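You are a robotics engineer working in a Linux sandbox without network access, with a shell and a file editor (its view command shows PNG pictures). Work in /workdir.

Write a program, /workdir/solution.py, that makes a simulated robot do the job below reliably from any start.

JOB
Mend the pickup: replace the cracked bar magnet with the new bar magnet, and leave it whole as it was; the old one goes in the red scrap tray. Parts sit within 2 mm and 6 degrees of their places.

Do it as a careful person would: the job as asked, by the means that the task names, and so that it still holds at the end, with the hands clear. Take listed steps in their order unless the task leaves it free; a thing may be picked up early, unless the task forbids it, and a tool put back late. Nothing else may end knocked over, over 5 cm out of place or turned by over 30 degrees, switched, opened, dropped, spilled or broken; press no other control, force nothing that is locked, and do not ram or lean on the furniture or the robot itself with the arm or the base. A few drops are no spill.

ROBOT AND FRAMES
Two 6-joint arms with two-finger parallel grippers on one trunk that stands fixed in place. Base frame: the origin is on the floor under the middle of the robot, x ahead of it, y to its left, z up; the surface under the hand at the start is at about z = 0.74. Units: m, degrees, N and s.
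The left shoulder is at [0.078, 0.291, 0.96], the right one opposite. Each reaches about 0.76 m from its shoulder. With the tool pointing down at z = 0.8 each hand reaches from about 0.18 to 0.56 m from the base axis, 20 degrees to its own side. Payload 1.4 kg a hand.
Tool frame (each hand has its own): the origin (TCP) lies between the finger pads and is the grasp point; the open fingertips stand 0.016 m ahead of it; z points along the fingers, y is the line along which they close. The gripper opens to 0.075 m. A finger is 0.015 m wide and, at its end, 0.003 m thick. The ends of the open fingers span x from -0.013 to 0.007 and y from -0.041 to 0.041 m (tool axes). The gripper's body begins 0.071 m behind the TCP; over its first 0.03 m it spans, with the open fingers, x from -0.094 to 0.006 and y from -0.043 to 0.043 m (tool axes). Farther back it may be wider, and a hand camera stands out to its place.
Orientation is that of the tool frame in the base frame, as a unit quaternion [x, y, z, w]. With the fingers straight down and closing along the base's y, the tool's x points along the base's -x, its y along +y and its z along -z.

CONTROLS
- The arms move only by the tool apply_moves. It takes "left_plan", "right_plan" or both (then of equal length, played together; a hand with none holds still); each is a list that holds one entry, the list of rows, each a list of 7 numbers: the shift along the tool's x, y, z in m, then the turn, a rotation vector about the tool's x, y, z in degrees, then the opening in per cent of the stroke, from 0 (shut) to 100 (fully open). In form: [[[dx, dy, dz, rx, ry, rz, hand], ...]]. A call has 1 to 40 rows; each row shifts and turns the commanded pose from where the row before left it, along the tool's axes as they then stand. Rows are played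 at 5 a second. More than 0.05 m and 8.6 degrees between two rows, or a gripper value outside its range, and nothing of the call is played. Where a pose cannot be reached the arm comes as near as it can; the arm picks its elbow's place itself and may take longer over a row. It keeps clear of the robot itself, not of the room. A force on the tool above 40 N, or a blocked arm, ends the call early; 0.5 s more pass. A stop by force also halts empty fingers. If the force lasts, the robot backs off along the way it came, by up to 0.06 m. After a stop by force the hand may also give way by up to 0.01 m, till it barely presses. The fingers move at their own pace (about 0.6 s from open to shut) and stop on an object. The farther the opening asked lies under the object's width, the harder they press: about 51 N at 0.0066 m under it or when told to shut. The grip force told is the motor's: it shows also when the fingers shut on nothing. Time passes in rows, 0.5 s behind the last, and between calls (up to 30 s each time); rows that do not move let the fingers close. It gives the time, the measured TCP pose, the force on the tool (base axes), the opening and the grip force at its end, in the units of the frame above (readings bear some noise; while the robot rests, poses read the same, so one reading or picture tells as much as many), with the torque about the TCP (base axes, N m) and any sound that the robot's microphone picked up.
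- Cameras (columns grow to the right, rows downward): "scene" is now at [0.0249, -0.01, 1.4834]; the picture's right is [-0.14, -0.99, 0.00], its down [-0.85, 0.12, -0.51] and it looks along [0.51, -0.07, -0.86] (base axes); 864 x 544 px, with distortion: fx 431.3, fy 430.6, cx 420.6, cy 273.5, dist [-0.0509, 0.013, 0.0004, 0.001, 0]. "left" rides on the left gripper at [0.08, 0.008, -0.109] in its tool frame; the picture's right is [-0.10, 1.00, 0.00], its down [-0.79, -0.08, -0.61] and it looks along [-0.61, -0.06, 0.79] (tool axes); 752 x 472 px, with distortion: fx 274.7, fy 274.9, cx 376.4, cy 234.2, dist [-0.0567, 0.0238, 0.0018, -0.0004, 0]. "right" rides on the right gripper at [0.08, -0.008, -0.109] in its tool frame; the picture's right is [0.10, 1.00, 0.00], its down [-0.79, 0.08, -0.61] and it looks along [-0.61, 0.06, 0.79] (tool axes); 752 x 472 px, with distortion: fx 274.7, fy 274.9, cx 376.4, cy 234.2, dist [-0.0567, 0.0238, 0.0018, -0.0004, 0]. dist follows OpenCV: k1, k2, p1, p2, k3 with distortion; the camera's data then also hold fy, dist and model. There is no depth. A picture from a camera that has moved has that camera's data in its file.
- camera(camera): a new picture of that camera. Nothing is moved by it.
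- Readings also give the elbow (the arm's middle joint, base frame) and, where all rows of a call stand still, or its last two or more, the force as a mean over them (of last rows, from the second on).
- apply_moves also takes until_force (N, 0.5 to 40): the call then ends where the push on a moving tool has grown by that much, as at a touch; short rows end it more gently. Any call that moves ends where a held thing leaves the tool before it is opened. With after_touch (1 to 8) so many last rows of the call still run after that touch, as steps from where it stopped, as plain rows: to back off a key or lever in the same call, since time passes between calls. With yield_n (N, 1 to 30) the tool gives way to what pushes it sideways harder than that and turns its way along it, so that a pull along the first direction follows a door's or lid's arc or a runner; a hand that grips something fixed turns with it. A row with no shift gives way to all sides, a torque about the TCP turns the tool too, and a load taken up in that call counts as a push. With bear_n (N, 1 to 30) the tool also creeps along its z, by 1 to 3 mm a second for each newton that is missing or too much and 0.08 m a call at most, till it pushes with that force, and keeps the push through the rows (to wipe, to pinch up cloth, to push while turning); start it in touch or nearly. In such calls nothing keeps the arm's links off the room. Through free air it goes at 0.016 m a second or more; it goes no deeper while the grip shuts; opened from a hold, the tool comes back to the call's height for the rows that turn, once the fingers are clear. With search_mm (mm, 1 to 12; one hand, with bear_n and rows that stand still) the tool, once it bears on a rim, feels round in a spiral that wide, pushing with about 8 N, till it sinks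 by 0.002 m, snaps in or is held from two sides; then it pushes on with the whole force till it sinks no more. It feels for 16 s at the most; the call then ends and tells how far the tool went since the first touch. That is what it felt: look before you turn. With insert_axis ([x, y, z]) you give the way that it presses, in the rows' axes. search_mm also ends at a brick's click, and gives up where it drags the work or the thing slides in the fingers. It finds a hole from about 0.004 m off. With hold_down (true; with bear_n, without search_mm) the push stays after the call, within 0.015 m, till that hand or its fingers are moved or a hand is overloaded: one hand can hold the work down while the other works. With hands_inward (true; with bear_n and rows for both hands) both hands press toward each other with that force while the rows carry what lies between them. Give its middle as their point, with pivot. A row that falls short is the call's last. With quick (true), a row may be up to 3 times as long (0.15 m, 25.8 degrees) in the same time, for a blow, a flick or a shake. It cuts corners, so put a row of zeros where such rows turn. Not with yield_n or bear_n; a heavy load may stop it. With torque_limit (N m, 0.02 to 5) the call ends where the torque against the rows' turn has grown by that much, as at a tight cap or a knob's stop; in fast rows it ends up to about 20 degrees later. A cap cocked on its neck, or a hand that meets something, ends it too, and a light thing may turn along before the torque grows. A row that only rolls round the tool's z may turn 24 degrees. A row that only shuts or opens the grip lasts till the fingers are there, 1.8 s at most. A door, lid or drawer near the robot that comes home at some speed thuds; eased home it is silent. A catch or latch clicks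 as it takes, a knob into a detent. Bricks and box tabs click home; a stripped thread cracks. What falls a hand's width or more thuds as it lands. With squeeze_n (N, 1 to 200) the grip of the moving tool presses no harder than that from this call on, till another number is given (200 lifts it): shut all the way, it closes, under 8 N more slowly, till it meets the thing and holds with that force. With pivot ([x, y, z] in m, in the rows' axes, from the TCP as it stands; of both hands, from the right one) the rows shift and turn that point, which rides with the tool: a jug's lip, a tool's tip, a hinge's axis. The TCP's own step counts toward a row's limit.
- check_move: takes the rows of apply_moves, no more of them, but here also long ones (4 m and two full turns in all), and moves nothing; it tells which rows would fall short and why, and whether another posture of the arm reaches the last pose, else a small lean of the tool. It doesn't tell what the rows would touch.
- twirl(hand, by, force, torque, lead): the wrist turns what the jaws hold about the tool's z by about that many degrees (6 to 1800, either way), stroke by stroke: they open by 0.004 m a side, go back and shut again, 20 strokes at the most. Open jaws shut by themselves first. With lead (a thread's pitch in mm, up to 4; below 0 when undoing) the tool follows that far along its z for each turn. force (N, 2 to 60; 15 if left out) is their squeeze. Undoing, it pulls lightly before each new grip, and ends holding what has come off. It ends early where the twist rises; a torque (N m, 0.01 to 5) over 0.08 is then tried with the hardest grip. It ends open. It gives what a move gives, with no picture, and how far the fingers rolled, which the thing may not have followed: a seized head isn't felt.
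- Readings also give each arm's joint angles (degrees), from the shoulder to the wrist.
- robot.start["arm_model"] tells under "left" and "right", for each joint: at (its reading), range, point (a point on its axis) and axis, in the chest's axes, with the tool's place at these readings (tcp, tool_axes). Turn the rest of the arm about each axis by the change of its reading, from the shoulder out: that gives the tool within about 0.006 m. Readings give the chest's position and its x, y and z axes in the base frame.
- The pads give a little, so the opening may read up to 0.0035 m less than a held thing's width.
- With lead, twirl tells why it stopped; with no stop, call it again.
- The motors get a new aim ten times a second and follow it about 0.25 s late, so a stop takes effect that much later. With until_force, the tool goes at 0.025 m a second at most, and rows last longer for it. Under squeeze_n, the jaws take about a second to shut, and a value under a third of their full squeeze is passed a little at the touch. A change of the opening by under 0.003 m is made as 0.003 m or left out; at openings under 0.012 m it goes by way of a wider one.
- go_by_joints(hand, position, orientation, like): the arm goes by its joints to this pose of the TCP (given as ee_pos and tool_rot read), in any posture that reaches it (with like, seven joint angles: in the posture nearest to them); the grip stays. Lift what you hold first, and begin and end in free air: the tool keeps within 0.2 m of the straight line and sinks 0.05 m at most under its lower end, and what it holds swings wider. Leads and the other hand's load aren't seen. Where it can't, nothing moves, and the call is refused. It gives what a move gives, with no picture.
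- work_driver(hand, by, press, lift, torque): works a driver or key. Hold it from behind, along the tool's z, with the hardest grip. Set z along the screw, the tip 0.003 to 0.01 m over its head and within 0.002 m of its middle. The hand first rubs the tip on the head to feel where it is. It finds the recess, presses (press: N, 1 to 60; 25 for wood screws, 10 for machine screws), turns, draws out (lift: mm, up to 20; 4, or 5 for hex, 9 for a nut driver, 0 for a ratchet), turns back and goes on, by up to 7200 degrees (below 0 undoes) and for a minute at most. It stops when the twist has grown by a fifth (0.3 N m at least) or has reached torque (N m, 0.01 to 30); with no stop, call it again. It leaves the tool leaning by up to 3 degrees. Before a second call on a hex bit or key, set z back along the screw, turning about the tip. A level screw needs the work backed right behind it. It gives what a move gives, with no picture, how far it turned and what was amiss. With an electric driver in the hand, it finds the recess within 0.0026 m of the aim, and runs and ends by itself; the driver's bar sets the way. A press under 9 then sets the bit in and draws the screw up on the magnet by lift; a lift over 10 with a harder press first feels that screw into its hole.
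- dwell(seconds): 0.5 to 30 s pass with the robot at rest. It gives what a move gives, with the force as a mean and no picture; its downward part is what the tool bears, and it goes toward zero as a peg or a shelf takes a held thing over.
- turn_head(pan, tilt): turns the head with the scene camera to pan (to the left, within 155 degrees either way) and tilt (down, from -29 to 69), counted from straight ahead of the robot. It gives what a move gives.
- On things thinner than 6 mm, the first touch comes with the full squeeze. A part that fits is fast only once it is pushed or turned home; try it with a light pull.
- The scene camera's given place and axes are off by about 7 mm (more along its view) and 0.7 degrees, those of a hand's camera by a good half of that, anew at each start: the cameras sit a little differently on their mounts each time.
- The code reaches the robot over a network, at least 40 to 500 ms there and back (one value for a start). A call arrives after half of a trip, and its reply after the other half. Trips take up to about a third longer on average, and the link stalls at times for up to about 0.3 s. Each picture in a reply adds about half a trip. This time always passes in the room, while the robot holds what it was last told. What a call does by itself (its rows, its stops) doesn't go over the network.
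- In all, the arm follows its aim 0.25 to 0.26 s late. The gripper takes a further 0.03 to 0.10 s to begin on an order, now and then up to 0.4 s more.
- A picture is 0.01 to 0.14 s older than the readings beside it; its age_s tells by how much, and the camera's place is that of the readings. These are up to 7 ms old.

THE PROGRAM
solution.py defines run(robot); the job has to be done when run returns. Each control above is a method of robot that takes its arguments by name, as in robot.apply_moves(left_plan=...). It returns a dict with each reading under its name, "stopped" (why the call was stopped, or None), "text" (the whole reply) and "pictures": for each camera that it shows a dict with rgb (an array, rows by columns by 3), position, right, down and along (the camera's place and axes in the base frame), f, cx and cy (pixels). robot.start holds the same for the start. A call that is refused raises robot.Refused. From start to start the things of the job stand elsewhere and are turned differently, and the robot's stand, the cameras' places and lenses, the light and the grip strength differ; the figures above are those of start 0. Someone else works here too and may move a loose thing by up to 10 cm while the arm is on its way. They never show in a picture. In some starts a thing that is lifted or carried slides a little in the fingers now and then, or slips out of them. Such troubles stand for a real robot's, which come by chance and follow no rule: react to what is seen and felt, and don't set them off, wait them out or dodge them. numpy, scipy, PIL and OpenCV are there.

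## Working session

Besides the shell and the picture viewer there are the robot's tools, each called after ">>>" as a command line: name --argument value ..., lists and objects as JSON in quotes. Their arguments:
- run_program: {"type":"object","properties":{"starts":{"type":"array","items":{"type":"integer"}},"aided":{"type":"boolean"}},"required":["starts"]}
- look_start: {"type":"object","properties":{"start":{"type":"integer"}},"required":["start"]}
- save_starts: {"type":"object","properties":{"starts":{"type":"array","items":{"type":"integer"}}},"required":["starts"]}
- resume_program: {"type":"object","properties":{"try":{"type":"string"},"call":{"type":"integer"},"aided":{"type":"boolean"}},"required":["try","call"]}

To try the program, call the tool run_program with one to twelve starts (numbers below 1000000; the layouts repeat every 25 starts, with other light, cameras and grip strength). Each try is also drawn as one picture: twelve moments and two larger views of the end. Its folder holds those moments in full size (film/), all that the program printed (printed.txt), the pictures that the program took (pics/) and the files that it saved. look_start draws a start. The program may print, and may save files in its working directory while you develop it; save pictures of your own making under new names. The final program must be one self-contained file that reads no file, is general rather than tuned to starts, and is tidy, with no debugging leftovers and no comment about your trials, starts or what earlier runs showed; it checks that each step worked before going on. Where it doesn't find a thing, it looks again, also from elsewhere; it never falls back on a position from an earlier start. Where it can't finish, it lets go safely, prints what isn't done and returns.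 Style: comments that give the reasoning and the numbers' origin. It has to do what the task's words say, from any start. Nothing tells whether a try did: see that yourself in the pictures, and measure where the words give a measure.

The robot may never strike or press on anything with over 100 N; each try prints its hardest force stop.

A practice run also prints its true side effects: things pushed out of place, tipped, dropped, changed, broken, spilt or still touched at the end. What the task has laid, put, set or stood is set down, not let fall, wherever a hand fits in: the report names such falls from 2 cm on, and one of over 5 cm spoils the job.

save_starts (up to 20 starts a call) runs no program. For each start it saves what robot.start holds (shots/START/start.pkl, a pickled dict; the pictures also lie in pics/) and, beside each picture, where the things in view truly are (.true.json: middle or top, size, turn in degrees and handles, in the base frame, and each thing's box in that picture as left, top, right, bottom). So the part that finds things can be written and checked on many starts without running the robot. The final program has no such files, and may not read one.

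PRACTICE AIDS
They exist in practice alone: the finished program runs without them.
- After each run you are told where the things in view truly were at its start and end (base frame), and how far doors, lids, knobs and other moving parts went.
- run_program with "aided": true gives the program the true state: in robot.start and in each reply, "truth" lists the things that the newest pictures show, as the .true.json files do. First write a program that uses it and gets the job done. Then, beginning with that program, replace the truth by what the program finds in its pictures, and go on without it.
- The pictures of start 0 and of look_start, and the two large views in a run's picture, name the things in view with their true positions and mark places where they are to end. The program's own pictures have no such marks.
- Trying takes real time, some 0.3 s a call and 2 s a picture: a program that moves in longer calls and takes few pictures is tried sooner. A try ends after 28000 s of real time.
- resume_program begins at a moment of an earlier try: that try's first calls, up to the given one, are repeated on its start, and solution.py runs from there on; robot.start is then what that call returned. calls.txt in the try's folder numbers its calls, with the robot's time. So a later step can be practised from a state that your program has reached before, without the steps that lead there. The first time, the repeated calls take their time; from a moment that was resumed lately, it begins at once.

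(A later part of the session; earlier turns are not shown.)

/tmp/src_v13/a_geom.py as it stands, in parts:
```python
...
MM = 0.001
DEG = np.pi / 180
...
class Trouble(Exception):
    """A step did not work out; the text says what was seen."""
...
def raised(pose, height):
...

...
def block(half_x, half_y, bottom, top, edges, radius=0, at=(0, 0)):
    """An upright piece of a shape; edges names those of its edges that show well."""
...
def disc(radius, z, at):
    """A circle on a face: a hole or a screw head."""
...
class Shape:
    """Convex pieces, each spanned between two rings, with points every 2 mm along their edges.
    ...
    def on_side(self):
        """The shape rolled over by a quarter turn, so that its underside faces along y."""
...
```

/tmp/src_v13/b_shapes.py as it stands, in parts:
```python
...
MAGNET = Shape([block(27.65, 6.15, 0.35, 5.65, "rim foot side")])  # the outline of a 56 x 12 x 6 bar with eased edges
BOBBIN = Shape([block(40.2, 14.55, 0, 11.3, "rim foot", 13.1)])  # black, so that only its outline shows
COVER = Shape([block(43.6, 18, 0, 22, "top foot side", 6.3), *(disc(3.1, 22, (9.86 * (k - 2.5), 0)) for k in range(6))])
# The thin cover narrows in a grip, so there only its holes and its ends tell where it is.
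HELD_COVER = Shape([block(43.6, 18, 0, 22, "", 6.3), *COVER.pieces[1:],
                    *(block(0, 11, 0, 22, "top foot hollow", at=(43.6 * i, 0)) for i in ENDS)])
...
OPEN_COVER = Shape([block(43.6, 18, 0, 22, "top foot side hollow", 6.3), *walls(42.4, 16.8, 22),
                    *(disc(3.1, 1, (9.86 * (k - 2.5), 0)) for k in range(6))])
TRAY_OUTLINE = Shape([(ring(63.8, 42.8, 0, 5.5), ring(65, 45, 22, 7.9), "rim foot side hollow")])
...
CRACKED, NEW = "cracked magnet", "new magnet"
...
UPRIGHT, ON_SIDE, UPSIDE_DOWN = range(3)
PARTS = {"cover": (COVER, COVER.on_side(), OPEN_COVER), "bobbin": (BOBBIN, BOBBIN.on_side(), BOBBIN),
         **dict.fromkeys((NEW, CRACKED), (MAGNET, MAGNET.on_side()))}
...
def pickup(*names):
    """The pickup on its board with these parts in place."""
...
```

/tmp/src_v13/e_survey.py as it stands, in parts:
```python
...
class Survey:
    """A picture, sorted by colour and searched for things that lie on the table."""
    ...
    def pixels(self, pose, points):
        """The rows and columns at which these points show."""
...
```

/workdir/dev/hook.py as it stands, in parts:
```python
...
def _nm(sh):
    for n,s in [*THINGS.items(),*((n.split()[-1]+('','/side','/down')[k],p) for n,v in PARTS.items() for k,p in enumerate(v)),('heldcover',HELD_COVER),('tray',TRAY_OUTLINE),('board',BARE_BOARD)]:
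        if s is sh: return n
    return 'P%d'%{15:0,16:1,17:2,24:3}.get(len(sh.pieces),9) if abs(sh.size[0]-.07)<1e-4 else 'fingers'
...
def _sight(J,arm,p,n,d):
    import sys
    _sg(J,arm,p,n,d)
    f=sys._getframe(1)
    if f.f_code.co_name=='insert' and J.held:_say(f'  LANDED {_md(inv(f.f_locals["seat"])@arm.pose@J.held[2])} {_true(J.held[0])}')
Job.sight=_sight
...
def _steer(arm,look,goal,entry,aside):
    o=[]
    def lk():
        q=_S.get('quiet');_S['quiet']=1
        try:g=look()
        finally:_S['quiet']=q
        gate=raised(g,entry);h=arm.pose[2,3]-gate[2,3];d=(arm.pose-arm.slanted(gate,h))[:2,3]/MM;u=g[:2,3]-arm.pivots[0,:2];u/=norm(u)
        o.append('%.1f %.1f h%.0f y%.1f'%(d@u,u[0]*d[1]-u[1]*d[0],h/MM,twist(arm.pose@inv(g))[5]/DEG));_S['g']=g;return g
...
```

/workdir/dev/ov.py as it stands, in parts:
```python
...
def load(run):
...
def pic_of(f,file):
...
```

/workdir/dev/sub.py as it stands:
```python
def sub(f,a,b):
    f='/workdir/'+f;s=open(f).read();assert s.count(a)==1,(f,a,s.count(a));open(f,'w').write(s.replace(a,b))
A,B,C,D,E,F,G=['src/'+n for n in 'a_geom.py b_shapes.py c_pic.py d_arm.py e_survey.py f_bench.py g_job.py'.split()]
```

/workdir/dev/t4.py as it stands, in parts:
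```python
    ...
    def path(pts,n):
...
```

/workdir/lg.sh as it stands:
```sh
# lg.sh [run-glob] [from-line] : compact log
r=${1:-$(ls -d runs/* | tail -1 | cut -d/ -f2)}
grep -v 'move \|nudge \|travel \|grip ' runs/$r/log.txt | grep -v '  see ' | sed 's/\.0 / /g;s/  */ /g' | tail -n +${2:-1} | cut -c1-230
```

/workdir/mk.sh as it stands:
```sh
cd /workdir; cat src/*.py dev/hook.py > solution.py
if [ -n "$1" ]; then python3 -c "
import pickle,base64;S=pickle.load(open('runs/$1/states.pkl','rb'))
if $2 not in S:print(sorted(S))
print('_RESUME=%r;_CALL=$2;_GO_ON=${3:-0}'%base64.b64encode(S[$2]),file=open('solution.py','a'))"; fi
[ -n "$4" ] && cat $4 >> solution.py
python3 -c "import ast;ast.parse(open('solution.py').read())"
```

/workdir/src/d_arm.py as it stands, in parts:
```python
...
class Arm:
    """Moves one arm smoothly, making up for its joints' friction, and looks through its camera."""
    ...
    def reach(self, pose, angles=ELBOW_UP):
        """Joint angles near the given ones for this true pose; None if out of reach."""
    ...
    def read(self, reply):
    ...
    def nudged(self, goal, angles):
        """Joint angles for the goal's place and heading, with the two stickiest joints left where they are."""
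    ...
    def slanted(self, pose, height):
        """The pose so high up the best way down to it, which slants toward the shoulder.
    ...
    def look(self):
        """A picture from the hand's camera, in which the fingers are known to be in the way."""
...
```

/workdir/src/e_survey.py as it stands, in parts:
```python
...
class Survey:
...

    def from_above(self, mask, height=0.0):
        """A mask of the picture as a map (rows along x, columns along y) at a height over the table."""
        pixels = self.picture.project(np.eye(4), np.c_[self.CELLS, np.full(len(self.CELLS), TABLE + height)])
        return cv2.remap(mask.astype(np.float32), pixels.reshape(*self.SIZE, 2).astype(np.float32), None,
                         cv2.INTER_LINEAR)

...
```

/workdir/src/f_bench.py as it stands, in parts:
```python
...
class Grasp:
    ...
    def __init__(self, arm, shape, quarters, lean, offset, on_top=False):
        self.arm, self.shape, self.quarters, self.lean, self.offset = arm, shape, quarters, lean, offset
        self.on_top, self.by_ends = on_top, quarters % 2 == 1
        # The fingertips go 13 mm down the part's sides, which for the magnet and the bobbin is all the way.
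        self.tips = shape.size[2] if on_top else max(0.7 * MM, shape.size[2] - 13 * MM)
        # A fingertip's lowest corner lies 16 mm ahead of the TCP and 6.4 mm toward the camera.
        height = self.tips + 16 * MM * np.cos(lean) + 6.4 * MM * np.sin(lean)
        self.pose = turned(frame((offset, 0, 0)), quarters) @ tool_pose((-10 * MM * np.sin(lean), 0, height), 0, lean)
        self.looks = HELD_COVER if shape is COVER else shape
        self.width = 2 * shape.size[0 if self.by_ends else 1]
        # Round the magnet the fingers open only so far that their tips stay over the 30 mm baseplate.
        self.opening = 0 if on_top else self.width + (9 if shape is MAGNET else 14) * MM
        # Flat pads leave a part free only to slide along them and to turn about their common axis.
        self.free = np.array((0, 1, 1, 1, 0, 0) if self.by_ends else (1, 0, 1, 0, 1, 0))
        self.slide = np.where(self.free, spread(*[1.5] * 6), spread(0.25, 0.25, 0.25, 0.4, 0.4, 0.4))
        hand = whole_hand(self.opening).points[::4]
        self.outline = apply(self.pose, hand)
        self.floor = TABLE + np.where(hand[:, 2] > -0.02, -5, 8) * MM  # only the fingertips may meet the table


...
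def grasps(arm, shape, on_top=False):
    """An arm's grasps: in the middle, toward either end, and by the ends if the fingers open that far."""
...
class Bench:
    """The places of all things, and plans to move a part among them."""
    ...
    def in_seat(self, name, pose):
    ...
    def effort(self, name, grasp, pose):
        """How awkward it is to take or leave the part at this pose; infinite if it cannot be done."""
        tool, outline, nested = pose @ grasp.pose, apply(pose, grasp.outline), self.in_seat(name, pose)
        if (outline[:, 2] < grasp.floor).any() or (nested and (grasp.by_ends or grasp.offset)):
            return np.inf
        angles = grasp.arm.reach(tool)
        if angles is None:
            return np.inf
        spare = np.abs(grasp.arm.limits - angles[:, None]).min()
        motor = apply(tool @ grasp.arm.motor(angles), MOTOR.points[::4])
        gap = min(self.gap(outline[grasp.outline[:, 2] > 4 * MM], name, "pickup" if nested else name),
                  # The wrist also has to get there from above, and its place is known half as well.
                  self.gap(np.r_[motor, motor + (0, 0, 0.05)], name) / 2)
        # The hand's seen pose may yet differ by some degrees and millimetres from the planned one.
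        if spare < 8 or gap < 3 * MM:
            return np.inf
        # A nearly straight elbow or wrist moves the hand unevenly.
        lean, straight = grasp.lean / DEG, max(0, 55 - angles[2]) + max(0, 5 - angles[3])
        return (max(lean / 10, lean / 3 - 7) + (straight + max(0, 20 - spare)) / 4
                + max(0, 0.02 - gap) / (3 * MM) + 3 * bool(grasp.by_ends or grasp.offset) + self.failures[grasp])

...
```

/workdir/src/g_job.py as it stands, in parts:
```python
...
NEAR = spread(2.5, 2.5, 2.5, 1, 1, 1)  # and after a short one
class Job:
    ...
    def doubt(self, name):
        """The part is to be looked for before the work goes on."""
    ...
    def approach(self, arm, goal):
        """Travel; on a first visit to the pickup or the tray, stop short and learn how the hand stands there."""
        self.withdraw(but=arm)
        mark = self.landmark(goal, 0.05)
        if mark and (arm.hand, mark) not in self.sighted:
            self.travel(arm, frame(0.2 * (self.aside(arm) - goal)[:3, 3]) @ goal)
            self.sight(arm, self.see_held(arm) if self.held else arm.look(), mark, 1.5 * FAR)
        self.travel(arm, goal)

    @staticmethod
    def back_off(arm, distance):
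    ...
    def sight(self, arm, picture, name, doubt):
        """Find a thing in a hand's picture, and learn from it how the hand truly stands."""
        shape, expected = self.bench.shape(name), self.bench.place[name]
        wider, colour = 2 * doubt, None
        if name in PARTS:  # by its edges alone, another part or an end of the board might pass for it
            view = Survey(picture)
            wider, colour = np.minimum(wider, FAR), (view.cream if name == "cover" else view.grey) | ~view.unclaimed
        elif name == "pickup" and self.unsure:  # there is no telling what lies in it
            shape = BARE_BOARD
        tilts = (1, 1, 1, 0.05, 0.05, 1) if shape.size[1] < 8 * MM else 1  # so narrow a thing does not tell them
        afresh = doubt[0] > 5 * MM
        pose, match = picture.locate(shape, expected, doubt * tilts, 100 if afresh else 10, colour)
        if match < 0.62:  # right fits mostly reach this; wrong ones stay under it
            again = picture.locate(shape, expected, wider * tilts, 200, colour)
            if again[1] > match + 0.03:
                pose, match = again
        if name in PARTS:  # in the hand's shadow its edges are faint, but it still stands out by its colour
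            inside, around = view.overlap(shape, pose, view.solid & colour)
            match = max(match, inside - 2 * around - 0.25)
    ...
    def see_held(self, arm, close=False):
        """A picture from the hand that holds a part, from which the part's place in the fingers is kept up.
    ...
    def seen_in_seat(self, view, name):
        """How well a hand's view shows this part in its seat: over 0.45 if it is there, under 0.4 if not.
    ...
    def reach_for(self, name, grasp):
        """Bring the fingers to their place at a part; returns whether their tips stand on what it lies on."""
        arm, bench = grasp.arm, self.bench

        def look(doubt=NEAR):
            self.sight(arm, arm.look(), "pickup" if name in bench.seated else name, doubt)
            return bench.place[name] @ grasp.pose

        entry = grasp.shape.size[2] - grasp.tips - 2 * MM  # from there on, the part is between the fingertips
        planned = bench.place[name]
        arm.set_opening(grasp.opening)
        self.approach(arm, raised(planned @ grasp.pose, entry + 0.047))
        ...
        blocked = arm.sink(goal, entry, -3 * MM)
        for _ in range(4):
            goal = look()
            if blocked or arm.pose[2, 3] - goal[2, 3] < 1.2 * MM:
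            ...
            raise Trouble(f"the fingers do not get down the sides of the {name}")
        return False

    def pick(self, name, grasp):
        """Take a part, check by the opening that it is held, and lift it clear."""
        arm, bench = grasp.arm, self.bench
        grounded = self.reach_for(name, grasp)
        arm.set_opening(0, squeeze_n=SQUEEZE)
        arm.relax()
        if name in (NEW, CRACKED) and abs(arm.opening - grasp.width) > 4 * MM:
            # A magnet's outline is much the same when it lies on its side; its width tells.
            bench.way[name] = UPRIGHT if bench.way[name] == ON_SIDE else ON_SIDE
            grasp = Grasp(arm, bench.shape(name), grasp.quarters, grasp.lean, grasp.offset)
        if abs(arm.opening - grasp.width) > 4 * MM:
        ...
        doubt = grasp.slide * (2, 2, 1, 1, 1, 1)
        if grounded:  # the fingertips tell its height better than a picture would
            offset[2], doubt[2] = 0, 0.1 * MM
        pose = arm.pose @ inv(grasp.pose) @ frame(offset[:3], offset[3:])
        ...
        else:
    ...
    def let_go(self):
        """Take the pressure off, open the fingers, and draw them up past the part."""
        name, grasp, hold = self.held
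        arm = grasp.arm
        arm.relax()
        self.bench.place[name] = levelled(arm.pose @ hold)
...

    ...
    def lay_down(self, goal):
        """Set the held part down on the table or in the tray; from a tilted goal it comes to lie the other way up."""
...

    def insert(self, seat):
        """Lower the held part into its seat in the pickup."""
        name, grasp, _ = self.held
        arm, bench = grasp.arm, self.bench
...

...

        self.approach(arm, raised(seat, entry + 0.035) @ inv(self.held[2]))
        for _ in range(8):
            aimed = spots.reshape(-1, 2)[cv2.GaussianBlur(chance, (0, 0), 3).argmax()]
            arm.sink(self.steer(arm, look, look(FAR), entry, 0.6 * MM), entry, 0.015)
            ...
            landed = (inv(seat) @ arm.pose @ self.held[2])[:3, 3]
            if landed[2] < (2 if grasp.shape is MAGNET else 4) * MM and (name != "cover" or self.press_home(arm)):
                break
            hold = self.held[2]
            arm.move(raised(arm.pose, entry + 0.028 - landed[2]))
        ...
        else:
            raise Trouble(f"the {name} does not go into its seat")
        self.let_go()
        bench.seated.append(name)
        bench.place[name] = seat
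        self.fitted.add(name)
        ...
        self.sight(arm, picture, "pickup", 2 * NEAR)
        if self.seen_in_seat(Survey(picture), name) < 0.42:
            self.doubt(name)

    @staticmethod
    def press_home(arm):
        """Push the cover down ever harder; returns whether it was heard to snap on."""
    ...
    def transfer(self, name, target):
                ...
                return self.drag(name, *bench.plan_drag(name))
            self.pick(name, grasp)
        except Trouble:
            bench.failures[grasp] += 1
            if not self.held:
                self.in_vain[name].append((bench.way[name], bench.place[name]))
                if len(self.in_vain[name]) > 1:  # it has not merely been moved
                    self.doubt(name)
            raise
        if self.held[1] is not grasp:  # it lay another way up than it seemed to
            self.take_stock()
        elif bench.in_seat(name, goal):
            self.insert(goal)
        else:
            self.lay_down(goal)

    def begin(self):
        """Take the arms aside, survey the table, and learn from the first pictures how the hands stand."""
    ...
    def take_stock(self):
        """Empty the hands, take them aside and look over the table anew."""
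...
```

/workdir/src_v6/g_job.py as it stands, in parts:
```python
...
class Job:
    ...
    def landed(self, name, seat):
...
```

```bash
cd /workdir; rm -rf /tmp/src_v14; cp -r src /tmp/src_v14; cat > /tmp/e.py <<'EOF'
exec(open('/workdir/dev/sub.py').read())
sub(B,'''BOBBIN = Shape([block(40.2, 14.55, 0, 11.3, "rim foot", 13.1)])  # black, so that only its outline shows
COVER = Shape([block(43.6, 18, 0, 22, "top foot side", 6.3), *(disc(3.1, 22, (9.86 * (k - 2.5), 0)) for k in range(6))])
''','''POLES = [(9.86 * (k - 2.5), 0) for k in range(6)]  # the bobbin's pole screws, and the cover's holes for them
BOBBIN = Shape([block(40.2, 14.55, 0, 11.3, "rim foot", 13.1)])  # black, so that from afar only its outline shows
HELD_BOBBIN = Shape([*BOBBIN.pieces, *(disc(2.6, 12.4, at) for at in POLES)])
COVER = Shape([block(43.6, 18, 0, 22, "top foot side", 6.3), *(disc(3.1, 22, at) for at in POLES)])
''')
sub(B,'''                    *(disc(3.1, 1, (9.86 * (k - 2.5), 0)) for k in range(6))])''','''                    *(disc(3.1, 1, at) for at in POLES)])''')
sub(B,'''PARTS = {"cover": (COVER, COVER.on_side(), OPEN_COVER), "bobbin": (BOBBIN, BOBBIN.on_side(), BOBBIN),''',
 '''PARTS = {"cover": (COVER, COVER.on_side(), OPEN_COVER), "bobbin": (BOBBIN, BOBBIN.on_side(), Shape(BOBBIN.pieces)),''')
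sub(F,'''        self.looks = HELD_COVER if shape is COVER else shape''','''        self.looks = {COVER: HELD_COVER, BOBBIN: HELD_BOBBIN}.get(shape, shape)''')
sub(G,'''        if grounded:  # the fingertips tell its height better than a picture would
            offset[2], doubt[2] = 0, 0.1 * MM''','''        if grounded:  # the fingertips tell its height; only the bobbin's pole screws tell it as well in a picture
            offset[2], doubt[2] = 0, (0.9 if grasp.shape is BOBBIN else 0.1) * MM''')
EOF
python3 /tmp/e.py; grep -n "disc" src/b_shapes.py; grep -a "in seat" runs/0{54,56,57,61,66,69,70,73}_*/log.txt | awk '{n=$(NF-1); if(n=="magnet")n=$(NF-2); print n,$NF}' | sort -k1,1 -k2,2n | awk '{c[$1]++; if(c[$1]<=8) s[$1]=s[$1]" "$2} END{for(k in s)print k,c[k],s[k]}'
```

```text
4:         *(disc(3.9, 15.9, (59.2 * i, 24 * j)) for i in ENDS for j in ENDS)]
13:HELD_BOBBIN = Shape([*BOBBIN.pieces, *(disc(2.6, 12.4, at) for at in POLES)])
14:COVER = Shape([block(43.6, 18, 0, 22, "top foot side", 6.3), *(disc(3.1, 22, at) for at in POLES)])
20:                    *(disc(3.1, 1, at) for at in POLES)])
new 105  -0.13 -0.13 -0.13 -0.13 -0.12 -0.12 -0.11 -0.11
bobbin 100  0.04 0.15 0.15 0.23 0.28 0.33 0.39 0.51
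cracked 38  -0.15 -0.15 -0.15 0.11 0.13 0.17 0.17 0.18
cover 92  0.26 0.71 0.75 0.77 0.78 0.79 0.81 0.81
```

```bash
cd /workdir; sh lg.sh 073_start222 | sed -n '/^ *2[6-9][0-9] /,$p' | head -70; echo; sh lg.sh 073_start198 | head -20
```

```text
274 602 steer 1 -0.3 h21 y0.4 | 3 -0.8 h14 y-0 | 0.7 -0.4 h6 y-0.1 | -1.3 -0.1 h4 y-0 | -0.8 0.8 h6 y0 | 0.3 0.8 h7 y-0.1 m0.62 tilt 0.2 -0.2 elbow 36
279 613 LANDED -0 0.7 0.7 0.5 0.1 0.2 
283 620 in seat bobbin 0.83
283 620 TRANSFER cover -> pickup
283 620 PICK cover left lean 30 ends False off 0 way 0 at 463.4 219.1 740 -0 -0 -90.2
292 639 steer -0.9 -0.6 h21 y-0.3 | 1.5 0.6 h15 y-0.2 | -0.5 0.5 h3 y-0.2 m0.81 tilt 0.1 2.6 elbow 91
302 655 INSERT
306 666 TROUBLE the left arm would be too stretched
306 666 steer m0.65 tilt -0.3 -0.2 elbow 33
307 669 LAY 470 220 740 -0 -0 -90.0
322 703 ODD 
322 703 SURVEY body 0 0 0; pickup 558 92 -90; leaflet 636 238 -91; tray 498 -173 170; rest 487 -79 -91; new magnet 558 92 -90; bobbin 558 92 -90; cover 474 221 -90; sill 558 91 -91
322 703 TRANSFER cover -> pickup
322 703 PICK cover left lean 30 ends False off 0 way 0 at 474 221.3 740 0 0 -89.9
331 728 steer -2.3 -0.3 h24 y0.1 | 2.4 -0.5 h16 y-0 | -0 0.6 h5 y-0.2 m0.80 tilt 0.4 2.1 elbow 89
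341 744 INSERT
348 760 TROUBLE the left arm would be too stretched
348 760 steer -3.5 1.4 h20 y0.1 m0.59 tilt -0.8 -1.1 elbow 25
349 762 LAY 470 100 740 0 0 -89.7
366 801 ODD 
366 801 SURVEY body 0 0 0; pickup 558 92 -90; leaflet 636 238 -91; tray 498 -173 170; rest 487 -79 -91; new magnet 558 92 -90; bobbin 558 92 -90; cover 477 95 -90; sill 558 91 -91
366 801 TRANSFER cover -> pickup
366 801 PICK cover left lean 35 ends False off 0 way 0 at 477.2 94.7 740 -0 -0 -90.0
375 827 steer -3.6 -1 h24 y-0.1 | 3.1 0.9 h19 y-0.3 | 0.4 -0.1 h10 y-0.2 m0.82 tilt 0.6 2.1 elbow 83
385 843 INSERT
405 884 steer -2.6 0 h32 y0 | -1.3 0.4 h39 y0.1 | -0.5 -0 h29 y0.1 | -0.3 0.2 h22 y0.1 | 0.5 0.2 h17 y-0 | 0.6 0.6 h9 y-0.1 m0.64 tilt -0.6 -0.8 elbow 43
412 898 LANDED 0.5 0.4 1.3 1.2 -1.6 0.1 
415 913 heard: snap
420 924 in seat cover 0.81
425 937 ODD 
425 937 SURVEY body 0 0 0; pickup 558 92 -90; leaflet 636 238 -91; tray 498 -173 170; rest 487 -79 -91; new magnet 558 92 -90; bobbin 558 92 -90; cover 558 92 -90; sill 558 91 -91
425 937 END cpu 85

 4 10 ODD 
 4 10 SURVEY body 0 0 0; pickup 542 61 -90; leaflet 634 141 -97; tray 477 -206 176; rest 472 -108 -91; new magnet 508 -51 -22; cracked magnet 542 61 -90; bobbin 542 61 -90; cover 542 61 -90; sill 551 61 -90
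 4 10 TRANSFER cover -> table
 4 10 PICK cover left lean 10 ends False off 0 way 0 at 542.4 61.3 768 -0 -0 -90.4
 10 34 TROUBLE the left arm would be too stretched
Traceback (most recent call last):
 File "solution.py", line 1729, in _steer
 try:return _st(arm,lk,goal,entry,aside)
 ~~~^^^^^^^^^^^^^^^^^^^^^^^^^
 File "solution.py", line 1291, in steer
 arm.poise(goal, arm.slanted(raised(goal, entry), 0.024))
 ~~~~~~~~~^^^^^^^^^^^^^^^^^^^^^^^^^^^^^^^^^^^^^^^^^^^^^^^
 File "solution.py", line 604, in poise
 self.follow([self.nudged(start, angles)])
 ~~~~~~~~~~~^^^^^^^^^^^^^^^
 File "solution.py", line 591, in nudged
 raise Trouble(f"the {self.hand} arm would be too stretched")
<run_path>.Trouble: the left arm would be too stretched

During handling of the above exception, another exception occurred:
```

```bash
cd /workdir; grep -a "travel\|PICK\|INSERT\|TROUBLE\|steer" runs/073_start222/log.txt | sed 's/  */ /g' | cut -c1-150 | tail -42; grep -a "travel\|PICK\|INSERT\|TROUBLE\|steer" runs/073_start198/log.txt | sed 's/  */ /g' | cut -c1-150 | head
```

```text
151 345 PICK new magnet right lean 25 ends True off 0 way 0 at 568.2 -40.4 740.0 -0.0 -0.0 -108.8
152 352 travel right err 9.4 5.2 -4.1 1.2 2.2 -3.8
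164 374 steer -0.7 -0.9 h25 y-0.3 | 1.0 -0.0 h15 y-0.3 | -0.7 -0.4 h-0 y0.2 | 1.3 0.5 h19 y-0.1 | -1.7 0.3 h4 y-0.2 m0.69 tilt -0.7 0.7 elbow 53
172 389 travel right err 9.5 5.2 -6.0 1.2 2.2 -3.8
184 418 PICK new magnet left lean 30 ends False off 0 way 0 at 445.8 0.8 740.0 0.0 0.0 1.4
185 424 travel right err 9.5 5.2 -3.7 1.2 2.2 -3.8
186 432 travel left err 9.9 8.1 3.8 -1.0 -3.3 -0.9
194 448 steer 0.2 0.3 h24 y0.5 | 2.3 0.1 h18 y-0.3 | 0.1 0.6 h8 y-0.1 m0.61 tilt 0.9 0.8 elbow 85
201 461 INSERT
201 461 travel left err 9.9 8.1 -0.3 -1.0 -3.3 -0.9
226 511 steer -5.6 0.7 h22 y-0.2 | 0.6 0.5 h17 y-0.2 | 3.1 0.1 h10 y0.0 | 1.5 -0.4 h6 y0.0 | -1.0 -0.6 h-1 y0.1 | -0.5 -1.3 h8 y-0.0 | -0.5 0.6 h8 y0.
235 527 PICK bobbin left lean 30 ends False off 0 way 0 at 527.4 299.1 740.0 -0.0 -0.0 -90.6
236 530 travel left err 9.5 8.8 2.9 -0.8 -3.2 -0.8
244 543 steer -6.2 -0.0 h25 y0.1 | 2.0 1.8 h20 y-0.3 | 0.9 1.1 h11 y0.0 m0.89 tilt 0.2 0.2 elbow 64
252 560 INSERT
252 560 travel left err 8.9 8.0 3.5 -0.0 -3.7 -0.8
274 602 steer 1.0 -0.3 h21 y0.4 | 3.0 -0.8 h14 y-0.0 | 0.7 -0.4 h6 y-0.1 | -1.3 -0.1 h4 y-0.0 | -0.8 0.8 h6 y0.0 | 0.3 0.8 h7 y-0.1 m0.62 tilt 0.2 -0.
283 620 PICK cover left lean 30 ends False off 0 way 0 at 463.4 219.1 740.0 -0.0 -0.0 -90.2
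284 625 travel left err 9.9 10.6 2.4 -1.0 -3.5 -0.7
292 639 steer -0.9 -0.6 h21 y-0.3 | 1.5 0.6 h15 y-0.2 | -0.5 0.5 h3 y-0.2 m0.81 tilt 0.1 2.6 elbow 91
302 655 INSERT
302 655 travel left err 9.4 10.0 3.5 -0.3 -3.4 -0.7
306 666 TROUBLE the left arm would be too stretched
306 666 steer m0.65 tilt -0.3 -0.2 elbow 33
307 669 travel left err 8.6 10.6 2.1 -1.0 -3.7 -0.6
319 695 travel left err 8.9 10.1 3.1 -0.6 -3.4 -0.6
322 703 PICK cover left lean 30 ends False off 0 way 0 at 474.0 221.3 740.0 0.0 0.0 -89.9
323 712 travel left err 8.9 10.1 3.1 -0.6 -3.4 -0.6
331 728 steer -2.3 -0.3 h24 y0.1 | 2.4 -0.5 h16 y-0.0 | -0.0 0.6 h5 y-0.2 m0.80 tilt 0.4 2.1 elbow 89
341 744 INSERT
341 744 travel left err 8.5 10.1 3.5 -0.4 -3.6 -0.6
348 760 TROUBLE the left arm would be too stretched
348 760 steer -3.5 1.4 h20 y0.1 m0.59 tilt -0.8 -1.1 elbow 25
349 762 travel left err 6.0 12.1 2.1 -1.1 -3.2 -0.6
363 792 travel left err 6.0 12.2 3.3 -1.3 -3.2 -0.5
366 801 PICK cover left lean 35 ends False off 0 way 0 at 477.2 94.7 740.0 -0.0 -0.0 -90.0
367 811 travel left err 6.0 12.2 3.3 -1.3 -3.2 -0.5
375 827 steer -3.6 -1.0 h24 y-0.1 | 3.1 0.9 h19 y-0.3 | 0.4 -0.1 h10 y-0.2 m0.82 tilt 0.6 2.1 elbow 83
385 843 INSERT
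385 843 travel left err 6.0 11.9 4.4 -0.9 -3.3 -0.6
405 884 steer -2.6 0.0 h32 y0.0 | -1.3 0.4 h39 y0.1 | -0.5 -0.0 h29 y0.1 | -0.3 0.2 h22 y0.1 | 0.5 0.2 h17 y-0.0 | 0.6 0.6 h9 y-0.1 m0.64 tilt -0.6 -0
422 928 travel left err 11.2 10.4 3.1 -0.9 -3.2 -0.5
 4 10 PICK cover left lean 10 ends False off 0 way 0 at 542.4 61.3 768.0 -0.0 -0.0 -90.4
 5 20 travel left err 7.2 -24.5 10.7 -1.6 5.1 1.8
 7 26 travel left err -4.3 -7.8 -2.1 3.9 3.7 2.1
 10 34 TROUBLE the left arm would be too stretched
 File "solution.py", line 1729, in _steer
 File "solution.py", line 1291, in steer
 goal = self.steer(arm, look, goal, entry, 1.8 * MM)
 File "solution.py", line 1730, in _steer
 finally:_say(' steer',' | '.join(o),' m%.2f'%_FITS[-1][4],'tilt',_v(twist(arm.pose@inv(_S['g']))[3:5]/DEG),'elbow %.0f'%arm.angles[2])
```

```bash
cd /workdir; cat dev/u.py | head -30; cat > /tmp/k1.py <<'EOF'
exec(open('/workdir/dev/u.py').read())
import zlib
def restore(run,call):
    S=pickle.load(open(f'/workdir/runs/{run}/states.pkl','rb'))
    D=pickle.loads(zlib.decompress(S[call]));arms=[]
    for d in D['arms']:
        A=Arm.__new__(Arm);A.__dict__.update(d);arms.append(A)
    b=Bench(arms);b.__dict__.update(D['bench']);b.room=b.room.astype(np.float32)
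    return b,arms
for run,call,name in(('073_start222',283,'cover'),('073_start198',4,'cover')):
    b,arms=restore(run,call)
    seat=b.seat(name)
    for g in grasps(arms[0],COVER):
        if g.offset or g.by_ends:continue
        e=b.effort(name,g,seat)
        if e==np.inf:continue
        a=arms[0].reach(seat@g.pose)
        st=arms[0].slanted(raised(seat@g.pose,.0186),.024)
        try:n=arms[0].nudged(st,a)[2]
        except Trouble:n=0
        try:n2=arms[0].nudged(raised(seat@g.pose,.0186),a)[2]
        except Trouble:n2=0
        print(run,g.quarters,round(g.lean/DEG),'%.1f'%e,a.round(),'start %.0f gate %.0f'%(n,n2))
EOF
python3 /tmp/k1.py
```

```text
import sys,glob,json,pickle,time,os
import numpy as np,cv2
np.set_printoptions(precision=2,suppress=True,linewidth=220,formatter={'float':lambda x:'%6.2f'%x})
for f in sorted(glob.glob('/workdir/src/*.py')): exec(compile(open(f).read(),f,'exec'))
def loadpic(f):
    d=json.load(open(f[:-4]+'.json'));d['rgb']=cv2.imread(f)[:,:,::-1].copy();return d
def draw(pic,items,crop=(215,0,535,280),z=3,txt=''):
    im=cv2.resize(np.clip(pic.rgb[crop[1]:crop[3],crop[0]:crop[2]],0,255).astype(np.uint8),None,fx=z,fy=z,interpolation=cv2.INTER_CUBIC)
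    for k,(B,M) in enumerate(items):
        for u in (pic.project(M,pic.visible_edges(B,M)[0])-crop[:2]+.5)*z-.5:
            if np.abs(u).max()<1e4: cv2.circle(im,(int(u[0]*16),int(u[1]*16)),13,[(255,0,255),(0,255,0),(0,0,255),(255,255,0)][k%4],-1,cv2.LINE_AA,4)
    cv2.putText(im,txt,(4,14),0,.5,(255,255,255),1)
    return im
def sheet(ims,cols,f='/workdir/pics/m1.png'):
    h=max(m.shape[0] for m in ims);w=max(m.shape[1] for m in ims);W=np.zeros((h*((len(ims)+cols-1)//cols),w*cols,3),np.uint8)
    for i,m in enumerate(ims):W[i//cols*h:i//cols*h+m.shape[0],i%cols*w:i%cols*w+m.shape[1]]=m
    cv2.imwrite(f,W[:,:,::-1])
def mmdeg(M): return twist(M)/spread(1,1,1,1,1,1)
S10=[1,2,7,8,11,13,17,19,21,22,23,24]
def toolpose(e):
    M=np.eye(4);M[:3,:3]=e[5];M[:3,3]=e[4];return M
def calibrate(D,keys,groups,reaches,lam=.1,verbose=True):
    """groups: list of dict(pose, expected, doubt, views=[(pic, make(D)->Shape, cachekey)])"""
    x0=np.array([D[k] for k in keys],float);x=x0.copy();nx=len(x);lam=np.array([lam.get(k,.1) if isinstance(lam,dict) else lam for k in keys])
    for r in reaches:
        D={**D,**dict(zip(keys,x))};cache={};H=np.zeros((nx+6*len(groups),)*2);g=np.zeros(len(H));E=[]
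        for j,G in enumerate(groups):
            M=G['pose'];s=slice(nx+6*j,nx+6*j+6)
            for p,mk,ck in G['views']:
                if ck not in cache:
073_start222 0 30 8.5 [ 19.00  69.00  40.00  63.00  62.00 -68.00] start 31 gate 36
073_start222 0 35 7.0 [ 17.00  66.00  47.00  58.00  57.00 -68.00] start 37 gate 43
073_start222 0 40 7.1 [ 16.00  64.00  52.00  54.00  52.00 -69.00] start 42 gate 47
073_start222 0 45 8.0 [ 14.00  63.00  56.00  50.00  47.00 -69.00] start 46 gate 52
073_start198 0 10 1.9 [ 27.00  64.00  51.00  57.00  85.00 -66.00] start 42 gate 47
073_start198 0 15 1.5 [ 25.00  61.00  57.00  52.00  80.00 -67.00] start 47 gate 52
073_start198 0 20 2.0 [ 23.00  59.00  61.00  49.00  75.00 -68.00] start 52 gate 57
073_start198 0 25 2.5 [ 22.00  57.00  65.00  45.00  70.00 -69.00] start 55 gate 61
073_start198 0 30 3.0 [ 20.00  56.00  69.00  42.00  65.00 -70.00] start 58 gate 64
073_start198 0 35 4.7 [ 18.00  55.00  71.00  39.00  60.00 -71.00] start 61 gate 67
073_start198 0 40 6.3 [ 17.00  54.00  74.00  36.00  54.00 -72.00] start 63 gate 69
073_start198 0 45 8.0 [ 15.00  54.00  76.00  34.00  49.00 -73.00] start 65 gate 70
```

```bash
cd /workdir; cat > dev/j8.py <<'EOF'
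exec(open('/workdir/dev/ov.py').read().split("if __name__")[0])
runs=sorted(os.path.basename(r) for p in ('05[467]','06[169]','07[03]') for r in glob.glob(f'/workdir/runs/{p}_*'))
R=[]
for run in runs:
    L=[l for l in open('/workdir/runs/'+run+'/log.txt',errors='ignore') if 'in seat cover' in l]
    if not L:continue
    c=int(L[-1].split()[0]);F,files=load(run)
    f=[f for f in F if f[0] and int(f[0].split('_')[0])==c and f[1]=='cover']
    if not f or f[-1][4]<.6:continue
    f=f[-1];p=pic_of(f,files[c]);v=Survey(p)
    holes=np.array([(x,y,22) for x,y in POLES])*MM
    o=[]
    for P in f[2],f[3]:
        a,b=(v.light[v.pixels(P,holes+(0,s,0))] for s in (0,7*MM))
        o.append(np.median(a/b))
    R.append((*o,run[9:]))
R.sort();print([(r[2],round(float(r[0]),2),round(float(r[1]),2)) for r in R[:12]],R[len(R)//2],R[-1])
EOF
python3 dev/j8.py
```

```text
[('181', 0.08, 0.13), ('148', 0.34, 0.33), ('119', 0.35, 0.36), ('247', 0.35, 0.35), ('144', 0.37, 0.37), ('134', 0.37, 0.37), ('106', 0.37, 0.37), ('123', 0.39, 0.38), ('177', 0.39, 0.39), ('125', 0.4, 0.4), ('143', 0.4, 0.4), ('115', 0.4, 0.4)] (np.float32(0.4721638), np.float32(0.4721638), '149') (np.float32(0.8662722), np.float32(0.8662722), '142')
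```

```bash
cd /workdir; python3 - <<'EOF'
import glob,collections
R=collections.defaultdict(list)
for p in ('05[467]','06[169]','07[03]'):
  for r in glob.glob(f'runs/{p}_*'):
    n=None
    for l in open(r+'/log.txt',errors='ignore'):
        w=l.split()
        if 'PICK' in l:n=w[3]
        if 'LANDED' in l and float(w[5])>2:R[n].append((float(w[5]),r[14:]))
for n in R:print(n,len(R[n]),sorted(R[n])[::-1][:22])
EOF
```

```text
cover 16 [(25.6, '181'), (24.2, '181'), (20.9, '181'), (19.8, '180'), (19.8, '104'), (19.6, '102'), (19.2, '166'), (19.2, '113'), (19.1, '148'), (18.9, '134'), (17.8, '146'), (15.2, '102'), (15.1, '181'), (9.6, '181'), (7.8, '181'), (2.7, '156')]
bobbin 11 [(7.2, '102'), (7.1, '109'), (6.1, '110'), (5.7, '181'), (5.7, '181'), (5.6, '158'), (5.5, '181'), (5.3, '181'), (5.2, '181'), (5.2, '181'), (5.2, '181')]
new 22 [(8.7, '145'), (8.0, '145'), (7.9, '145'), (7.8, '146'), (7.6, '146'), (7.6, '145'), (7.5, '145'), (7.4, '145'), (7.2, '145'), (6.9, '146'), (6.8, '146'), (6.7, '146'), (6.4, '146'), (6.4, '146'), (6.0, '145'), (5.3, '146'), (5.2, '120'), (4.5, '171'), (3.5, '197'), (2.8, '133'), (2.4, '147'), (2.3, '117')]
```

```bash
cd /workdir; cat > /tmp/e.py <<'EOF'
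exec(open('/workdir/dev/sub.py').read())
sub(G,'''    def insert(self, seat):
        """Lower the held part into its seat in the pickup."""
''','''    def lower_into(self, seat):
        """Lower the held part into its seat, at another aim each time it lands on a rim; returns whether it is in."""
''')
sub(G,'''        arm, bench = grasp.arm, self.bench
        # How high over its seat''','''        arm = grasp.arm
        # How high over its seat''')
sub(G,'''        for _ in range(8):
            aimed =''','''        for _ in range(5):
            aimed =''')
sub(G,'''(name != "cover" or self.press_home(arm)):
                break
''','''(name != "cover" or self.press_home(arm)):
                return True
''')
sub(G,'''            self.see_held(arm)
            # It fits neither''','''            self.see_held(arm)
            if landed[2] > entry + 5 * MM:  # that was no rim: something lies in the way
                break
            # It fits neither''')
sub(G,'''        else:
            raise Trouble(f"the {name} does not go into its seat")
        self.let_go()
''','''        return False

    def insert(self, seat):
        """Put the held part into the pickup, let go of it, and look whether it sits right."""
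        name, grasp, _ = self.held
        arm, bench = grasp.arm, self.bench
        if not self.lower_into(seat):
            if bench.seated:  # the fault may lie with the part under it
                self.doubt(bench.seated[-1])
            raise Trouble(f"the {name} does not go into its seat")
        self.let_go()
''')
sub(G,'''        if self.seen_in_seat(Survey(picture), name) < 0.42:
            self.doubt(name)
''','''        view = Survey(picture)
        if self.seen_in_seat(view, name) < (0.42 if name == NEW else 0.65):  # the larger parts show more plainly
            self.doubt(name)
        elif name == "cover" and not view.poles_show(seat):
            self.doubt("bobbin")
''')
sub(E,'''    def from_above(self''','''    def poles_show(self, cover):
        """Whether pole screws fill the cover's holes; they are half as bright as its top, empty holes a tenth."""
        holes, top = (self.light[self.pixels(cover, np.array([(x, y, 22) for x, _ in POLES]) * MM)] for y in (0, 7))
        return np.median(holes / top) > 0.2

    def from_above(self''')
sub(G,'''            self.pick(name, grasp)
        except Trouble:
            bench.failures[grasp] += 1
            if not self.held:
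                self.in_vain[name].append((bench.way[name], bench.place[name]))
                if len(self.in_vain[name]) > 1:  # it has not merely been moved
                    self.doubt(name)
            raise
        if self.held[1] is not grasp:  # it lay another way up than it seemed to
            self.take_stock()
        elif bench.in_seat(name, goal):
            self.insert(goal)
        else:
            self.lay_down(goal)
''','''            self.pick(name, grasp)
        except Trouble:
            bench.failures[grasp] += 1
            if not self.held:
                self.in_vain[name].append((bench.way[name], bench.place[name]))
                if len(self.in_vain[name]) > 1:  # it has not merely been moved
                    self.doubt(name)
            raise
        if self.held[1] is not grasp:  # it lay another way up than it seemed to
            return self.take_stock()
        try:
            (self.insert if bench.in_seat(name, goal) else self.lay_down)(goal)
        except Trouble:
            bench.failures[grasp] += 1
            raise
''')
sub(F,'''        lean, straight = grasp.lean / DEG, max(0, 55 - angles[2]) + max(0, 5 - angles[3])''',
'''        lean, straight = grasp.lean / DEG, max(0, 55 - angles[2], 100 - 2 * angles[2]) + max(0, 5 - angles[3])''')
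sub('dev/hook.py',"""    o=[]
    def lk():""","""    o=[];_S['g']=goal
    def lk():""")
sub('dev/hook.py',"('heldcover',HELD_COVER),","('heldcover',HELD_COVER),('heldbob',HELD_BOBBIN),")
sub('dev/hook.py',"f.f_code.co_name=='insert' and J.held","f.f_code.co_name=='lower_into' and J.held")
EOF
python3 /tmp/e.py; awk 'length>120' src/*.py; sh mk.sh; grep -n "def lower_into" -A62 src/g_job.py
```

```text
414:    def lower_into(self, seat):
415-        """Lower the held part into its seat, at another aim each time it lands on a rim; returns whether it is in."""
416-        name, grasp, _ = self.held
417-        arm = grasp.arm
418-        # How high over its seat a part first meets what guides it: the spacers, the pins, the bobbin.
419-        entry = {MAGNET: 4.5 * MM, BOBBIN: 8 * MM, COVER: 18.6 * MM}[grasp.shape]
420-        # How likely the part fits at each spot round where it seems to; the hold is known least lengthwise.
421-        spots = np.mgrid[-4:4.1:0.2, -4:4.1:0.2].transpose(1, 2, 0) * MM
422-        chance = (1 + ((spots / (0.9 * MM, 0.5 * MM)) ** 2).sum(2) / 3) ** -2.5
423-
424-        def look(doubt=NEAR):
425-            self.sight(arm, self.see_held(arm, doubt is NEAR), "pickup", doubt)
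426-            return seat @ frame((*aimed, 0)) @ inv(self.held[2])
427-
428-        self.approach(arm, raised(seat, entry + 0.035) @ inv(self.held[2]))
429-        for _ in range(5):
430-            aimed = spots.reshape(-1, 2)[cv2.GaussianBlur(chance, (0, 0), 3).argmax()]
431-            arm.sink(self.steer(arm, look, look(FAR), entry, 0.6 * MM), entry, 0.015)
432-            picture = arm.look()
433-            picture.in_front.append((grasp.shape, arm.pose @ self.held[2], 1.5 * MM))
434-            self.sight(arm, picture, "pickup", NEAR)
435-            landed = (inv(seat) @ arm.pose @ self.held[2])[:3, 3]
436-            if landed[2] < (2 if grasp.shape is MAGNET else 4) * MM and (name != "cover" or self.press_home(arm)):
437-                return True
438-            hold = self.held[2]
439-            arm.move(raised(arm.pose, entry + 0.028 - landed[2]))
440-            self.see_held(arm)
441-            if landed[2] > entry + 5 * MM:  # that was no rim: something lies in the way
442-                break
443-            # It fits neither at the aim nor where it then slid to; the seats have 0.8 mm of play.
444-            apart, certainty = np.minimum(*(norm(spots - tried, axis=2) for tried in (aimed, landed[:2]))), 0.85
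445-            swivel = twist(inv(hold) @ self.held[2])[4]
446-            if grasp.shape is MAGNET and abs(swivel) > 1.5 * DEG:  # the end that has risen lay on a spacer
447-                apart, certainty = np.maximum(0, (spots[..., 0] - aimed[0]) * np.sign(swivel)), 0.97
448-            chance *= 1 - certainty * np.exp(-(apart / (0.8 * MM)) ** 4)
449-        return False
450-
451-    def insert(self, seat):
452-        """Put the held part into the pickup, let go of it, and look whether it sits right."""
453-        name, grasp, _ = self.held
454-        arm, bench = grasp.arm, self.bench
455-        if not self.lower_into(seat):
456-            if bench.seated:  # the fault may lie with the part under it
457-                self.doubt(bench.seated[-1])
458-            raise Trouble(f"the {name} does not go into its seat")
459-        self.let_go()
460-        bench.seated.append(name)
461-        bench.place[name] = seat
462-        self.fitted.add(name)
463-        picture = arm.look()
464-        self.sight(arm, picture, "pickup", 2 * NEAR)
465-        view = Survey(picture)
466-        if self.seen_in_seat(view, name) < (0.42 if name == NEW else 0.65):  # the larger parts show more plainly
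467-            self.doubt(name)
468-        elif name == "cover" and not view.poles_show(seat):
469-            self.doubt("bobbin")
470-
471-    @staticmethod
472-    def press_home(arm):
473-        """Push the cover down ever harder; returns whether it was heard to snap on."""
474-        for force in 14, 18, 22, 26, 30:  # push fits take up to 30 N
475-            arm.bear(force, squeeze_n=2 * SQUEEZE)
476-            if snapped := "snap" in arm.reply["text"]:
```

```bash
cd /workdir; python3 - <<'EOF'
import glob,collections
R=collections.defaultdict(list)
for p in ('05[467]','06[169]','07[03]'):
  for r in glob.glob(f'runs/{p}_*'):
    on=0
    for l in open(r+'/log.txt',errors='ignore'):
        w=l.split()
        if 'LANDED' in l:on=1
        if 'TROUBLE' in l or 'INSPECT' in l:on=0
        if 'in seat' in l and on:R[w[4]].append((float(w[-1]),r[14:]));on=0
for n in R:print(n,len(R[n]),sorted(R[n])[:12])
EOF
```

```text
new 92 [(0.33, '137'), (0.5, '139'), (0.51, '124'), (0.53, '125'), (0.55, '145'), (0.57, '112'), (0.58, '127'), (0.58, '149'), (0.58, '166'), (0.6, '141'), (0.61, '118'), (0.61, '140')]
bobbin 91 [(0.51, '181'), (0.8, '112'), (0.8, '139'), (0.81, '248'), (0.82, '124'), (0.82, '158'), (0.83, '137'), (0.83, '173'), (0.83, '222'), (0.84, '169'), (0.85, '100'), (0.85, '120')]
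cover 91 [(0.71, '173'), (0.75, '181'), (0.77, '221'), (0.78, '169'), (0.79, '124'), (0.81, '122'), (0.81, '137'), (0.81, '222'), (0.81, '271'), (0.82, '147'), (0.82, '160'), (0.82, '248')]
```

```bash
cd /workdir; cat > /tmp/e.py <<'EOF'
exec(open('/workdir/dev/sub.py').read())
sub(G,'''        bench.place[name] = seat
        self.fitted.add(name)
        picture = arm.look()
        self.sight(arm, picture, "pickup", 2 * NEAR)
        view = Survey(picture)
        if self.seen_in_seat(view, name) < (0.42 if name == NEW else 0.65):  # the larger parts show more plainly
            self.doubt(name)
''','''        bench.place[name] = seat
        picture = arm.look()
        self.sight(arm, picture, "pickup", 2 * NEAR)
        view = Survey(picture)
        seen = self.seen_in_seat(view, name)
        if name != "bobbin" or seen > 0.65:  # a bobbin that has caught on its pins still matches by about a half
            self.fitted.add(name)
        if seen < 0.42 or name not in self.fitted:
            self.doubt(name)
''')
EOF
python3 /tmp/e.py; awk 'length>120' src/*.py; sh mk.sh
```

```text
(no output)
```

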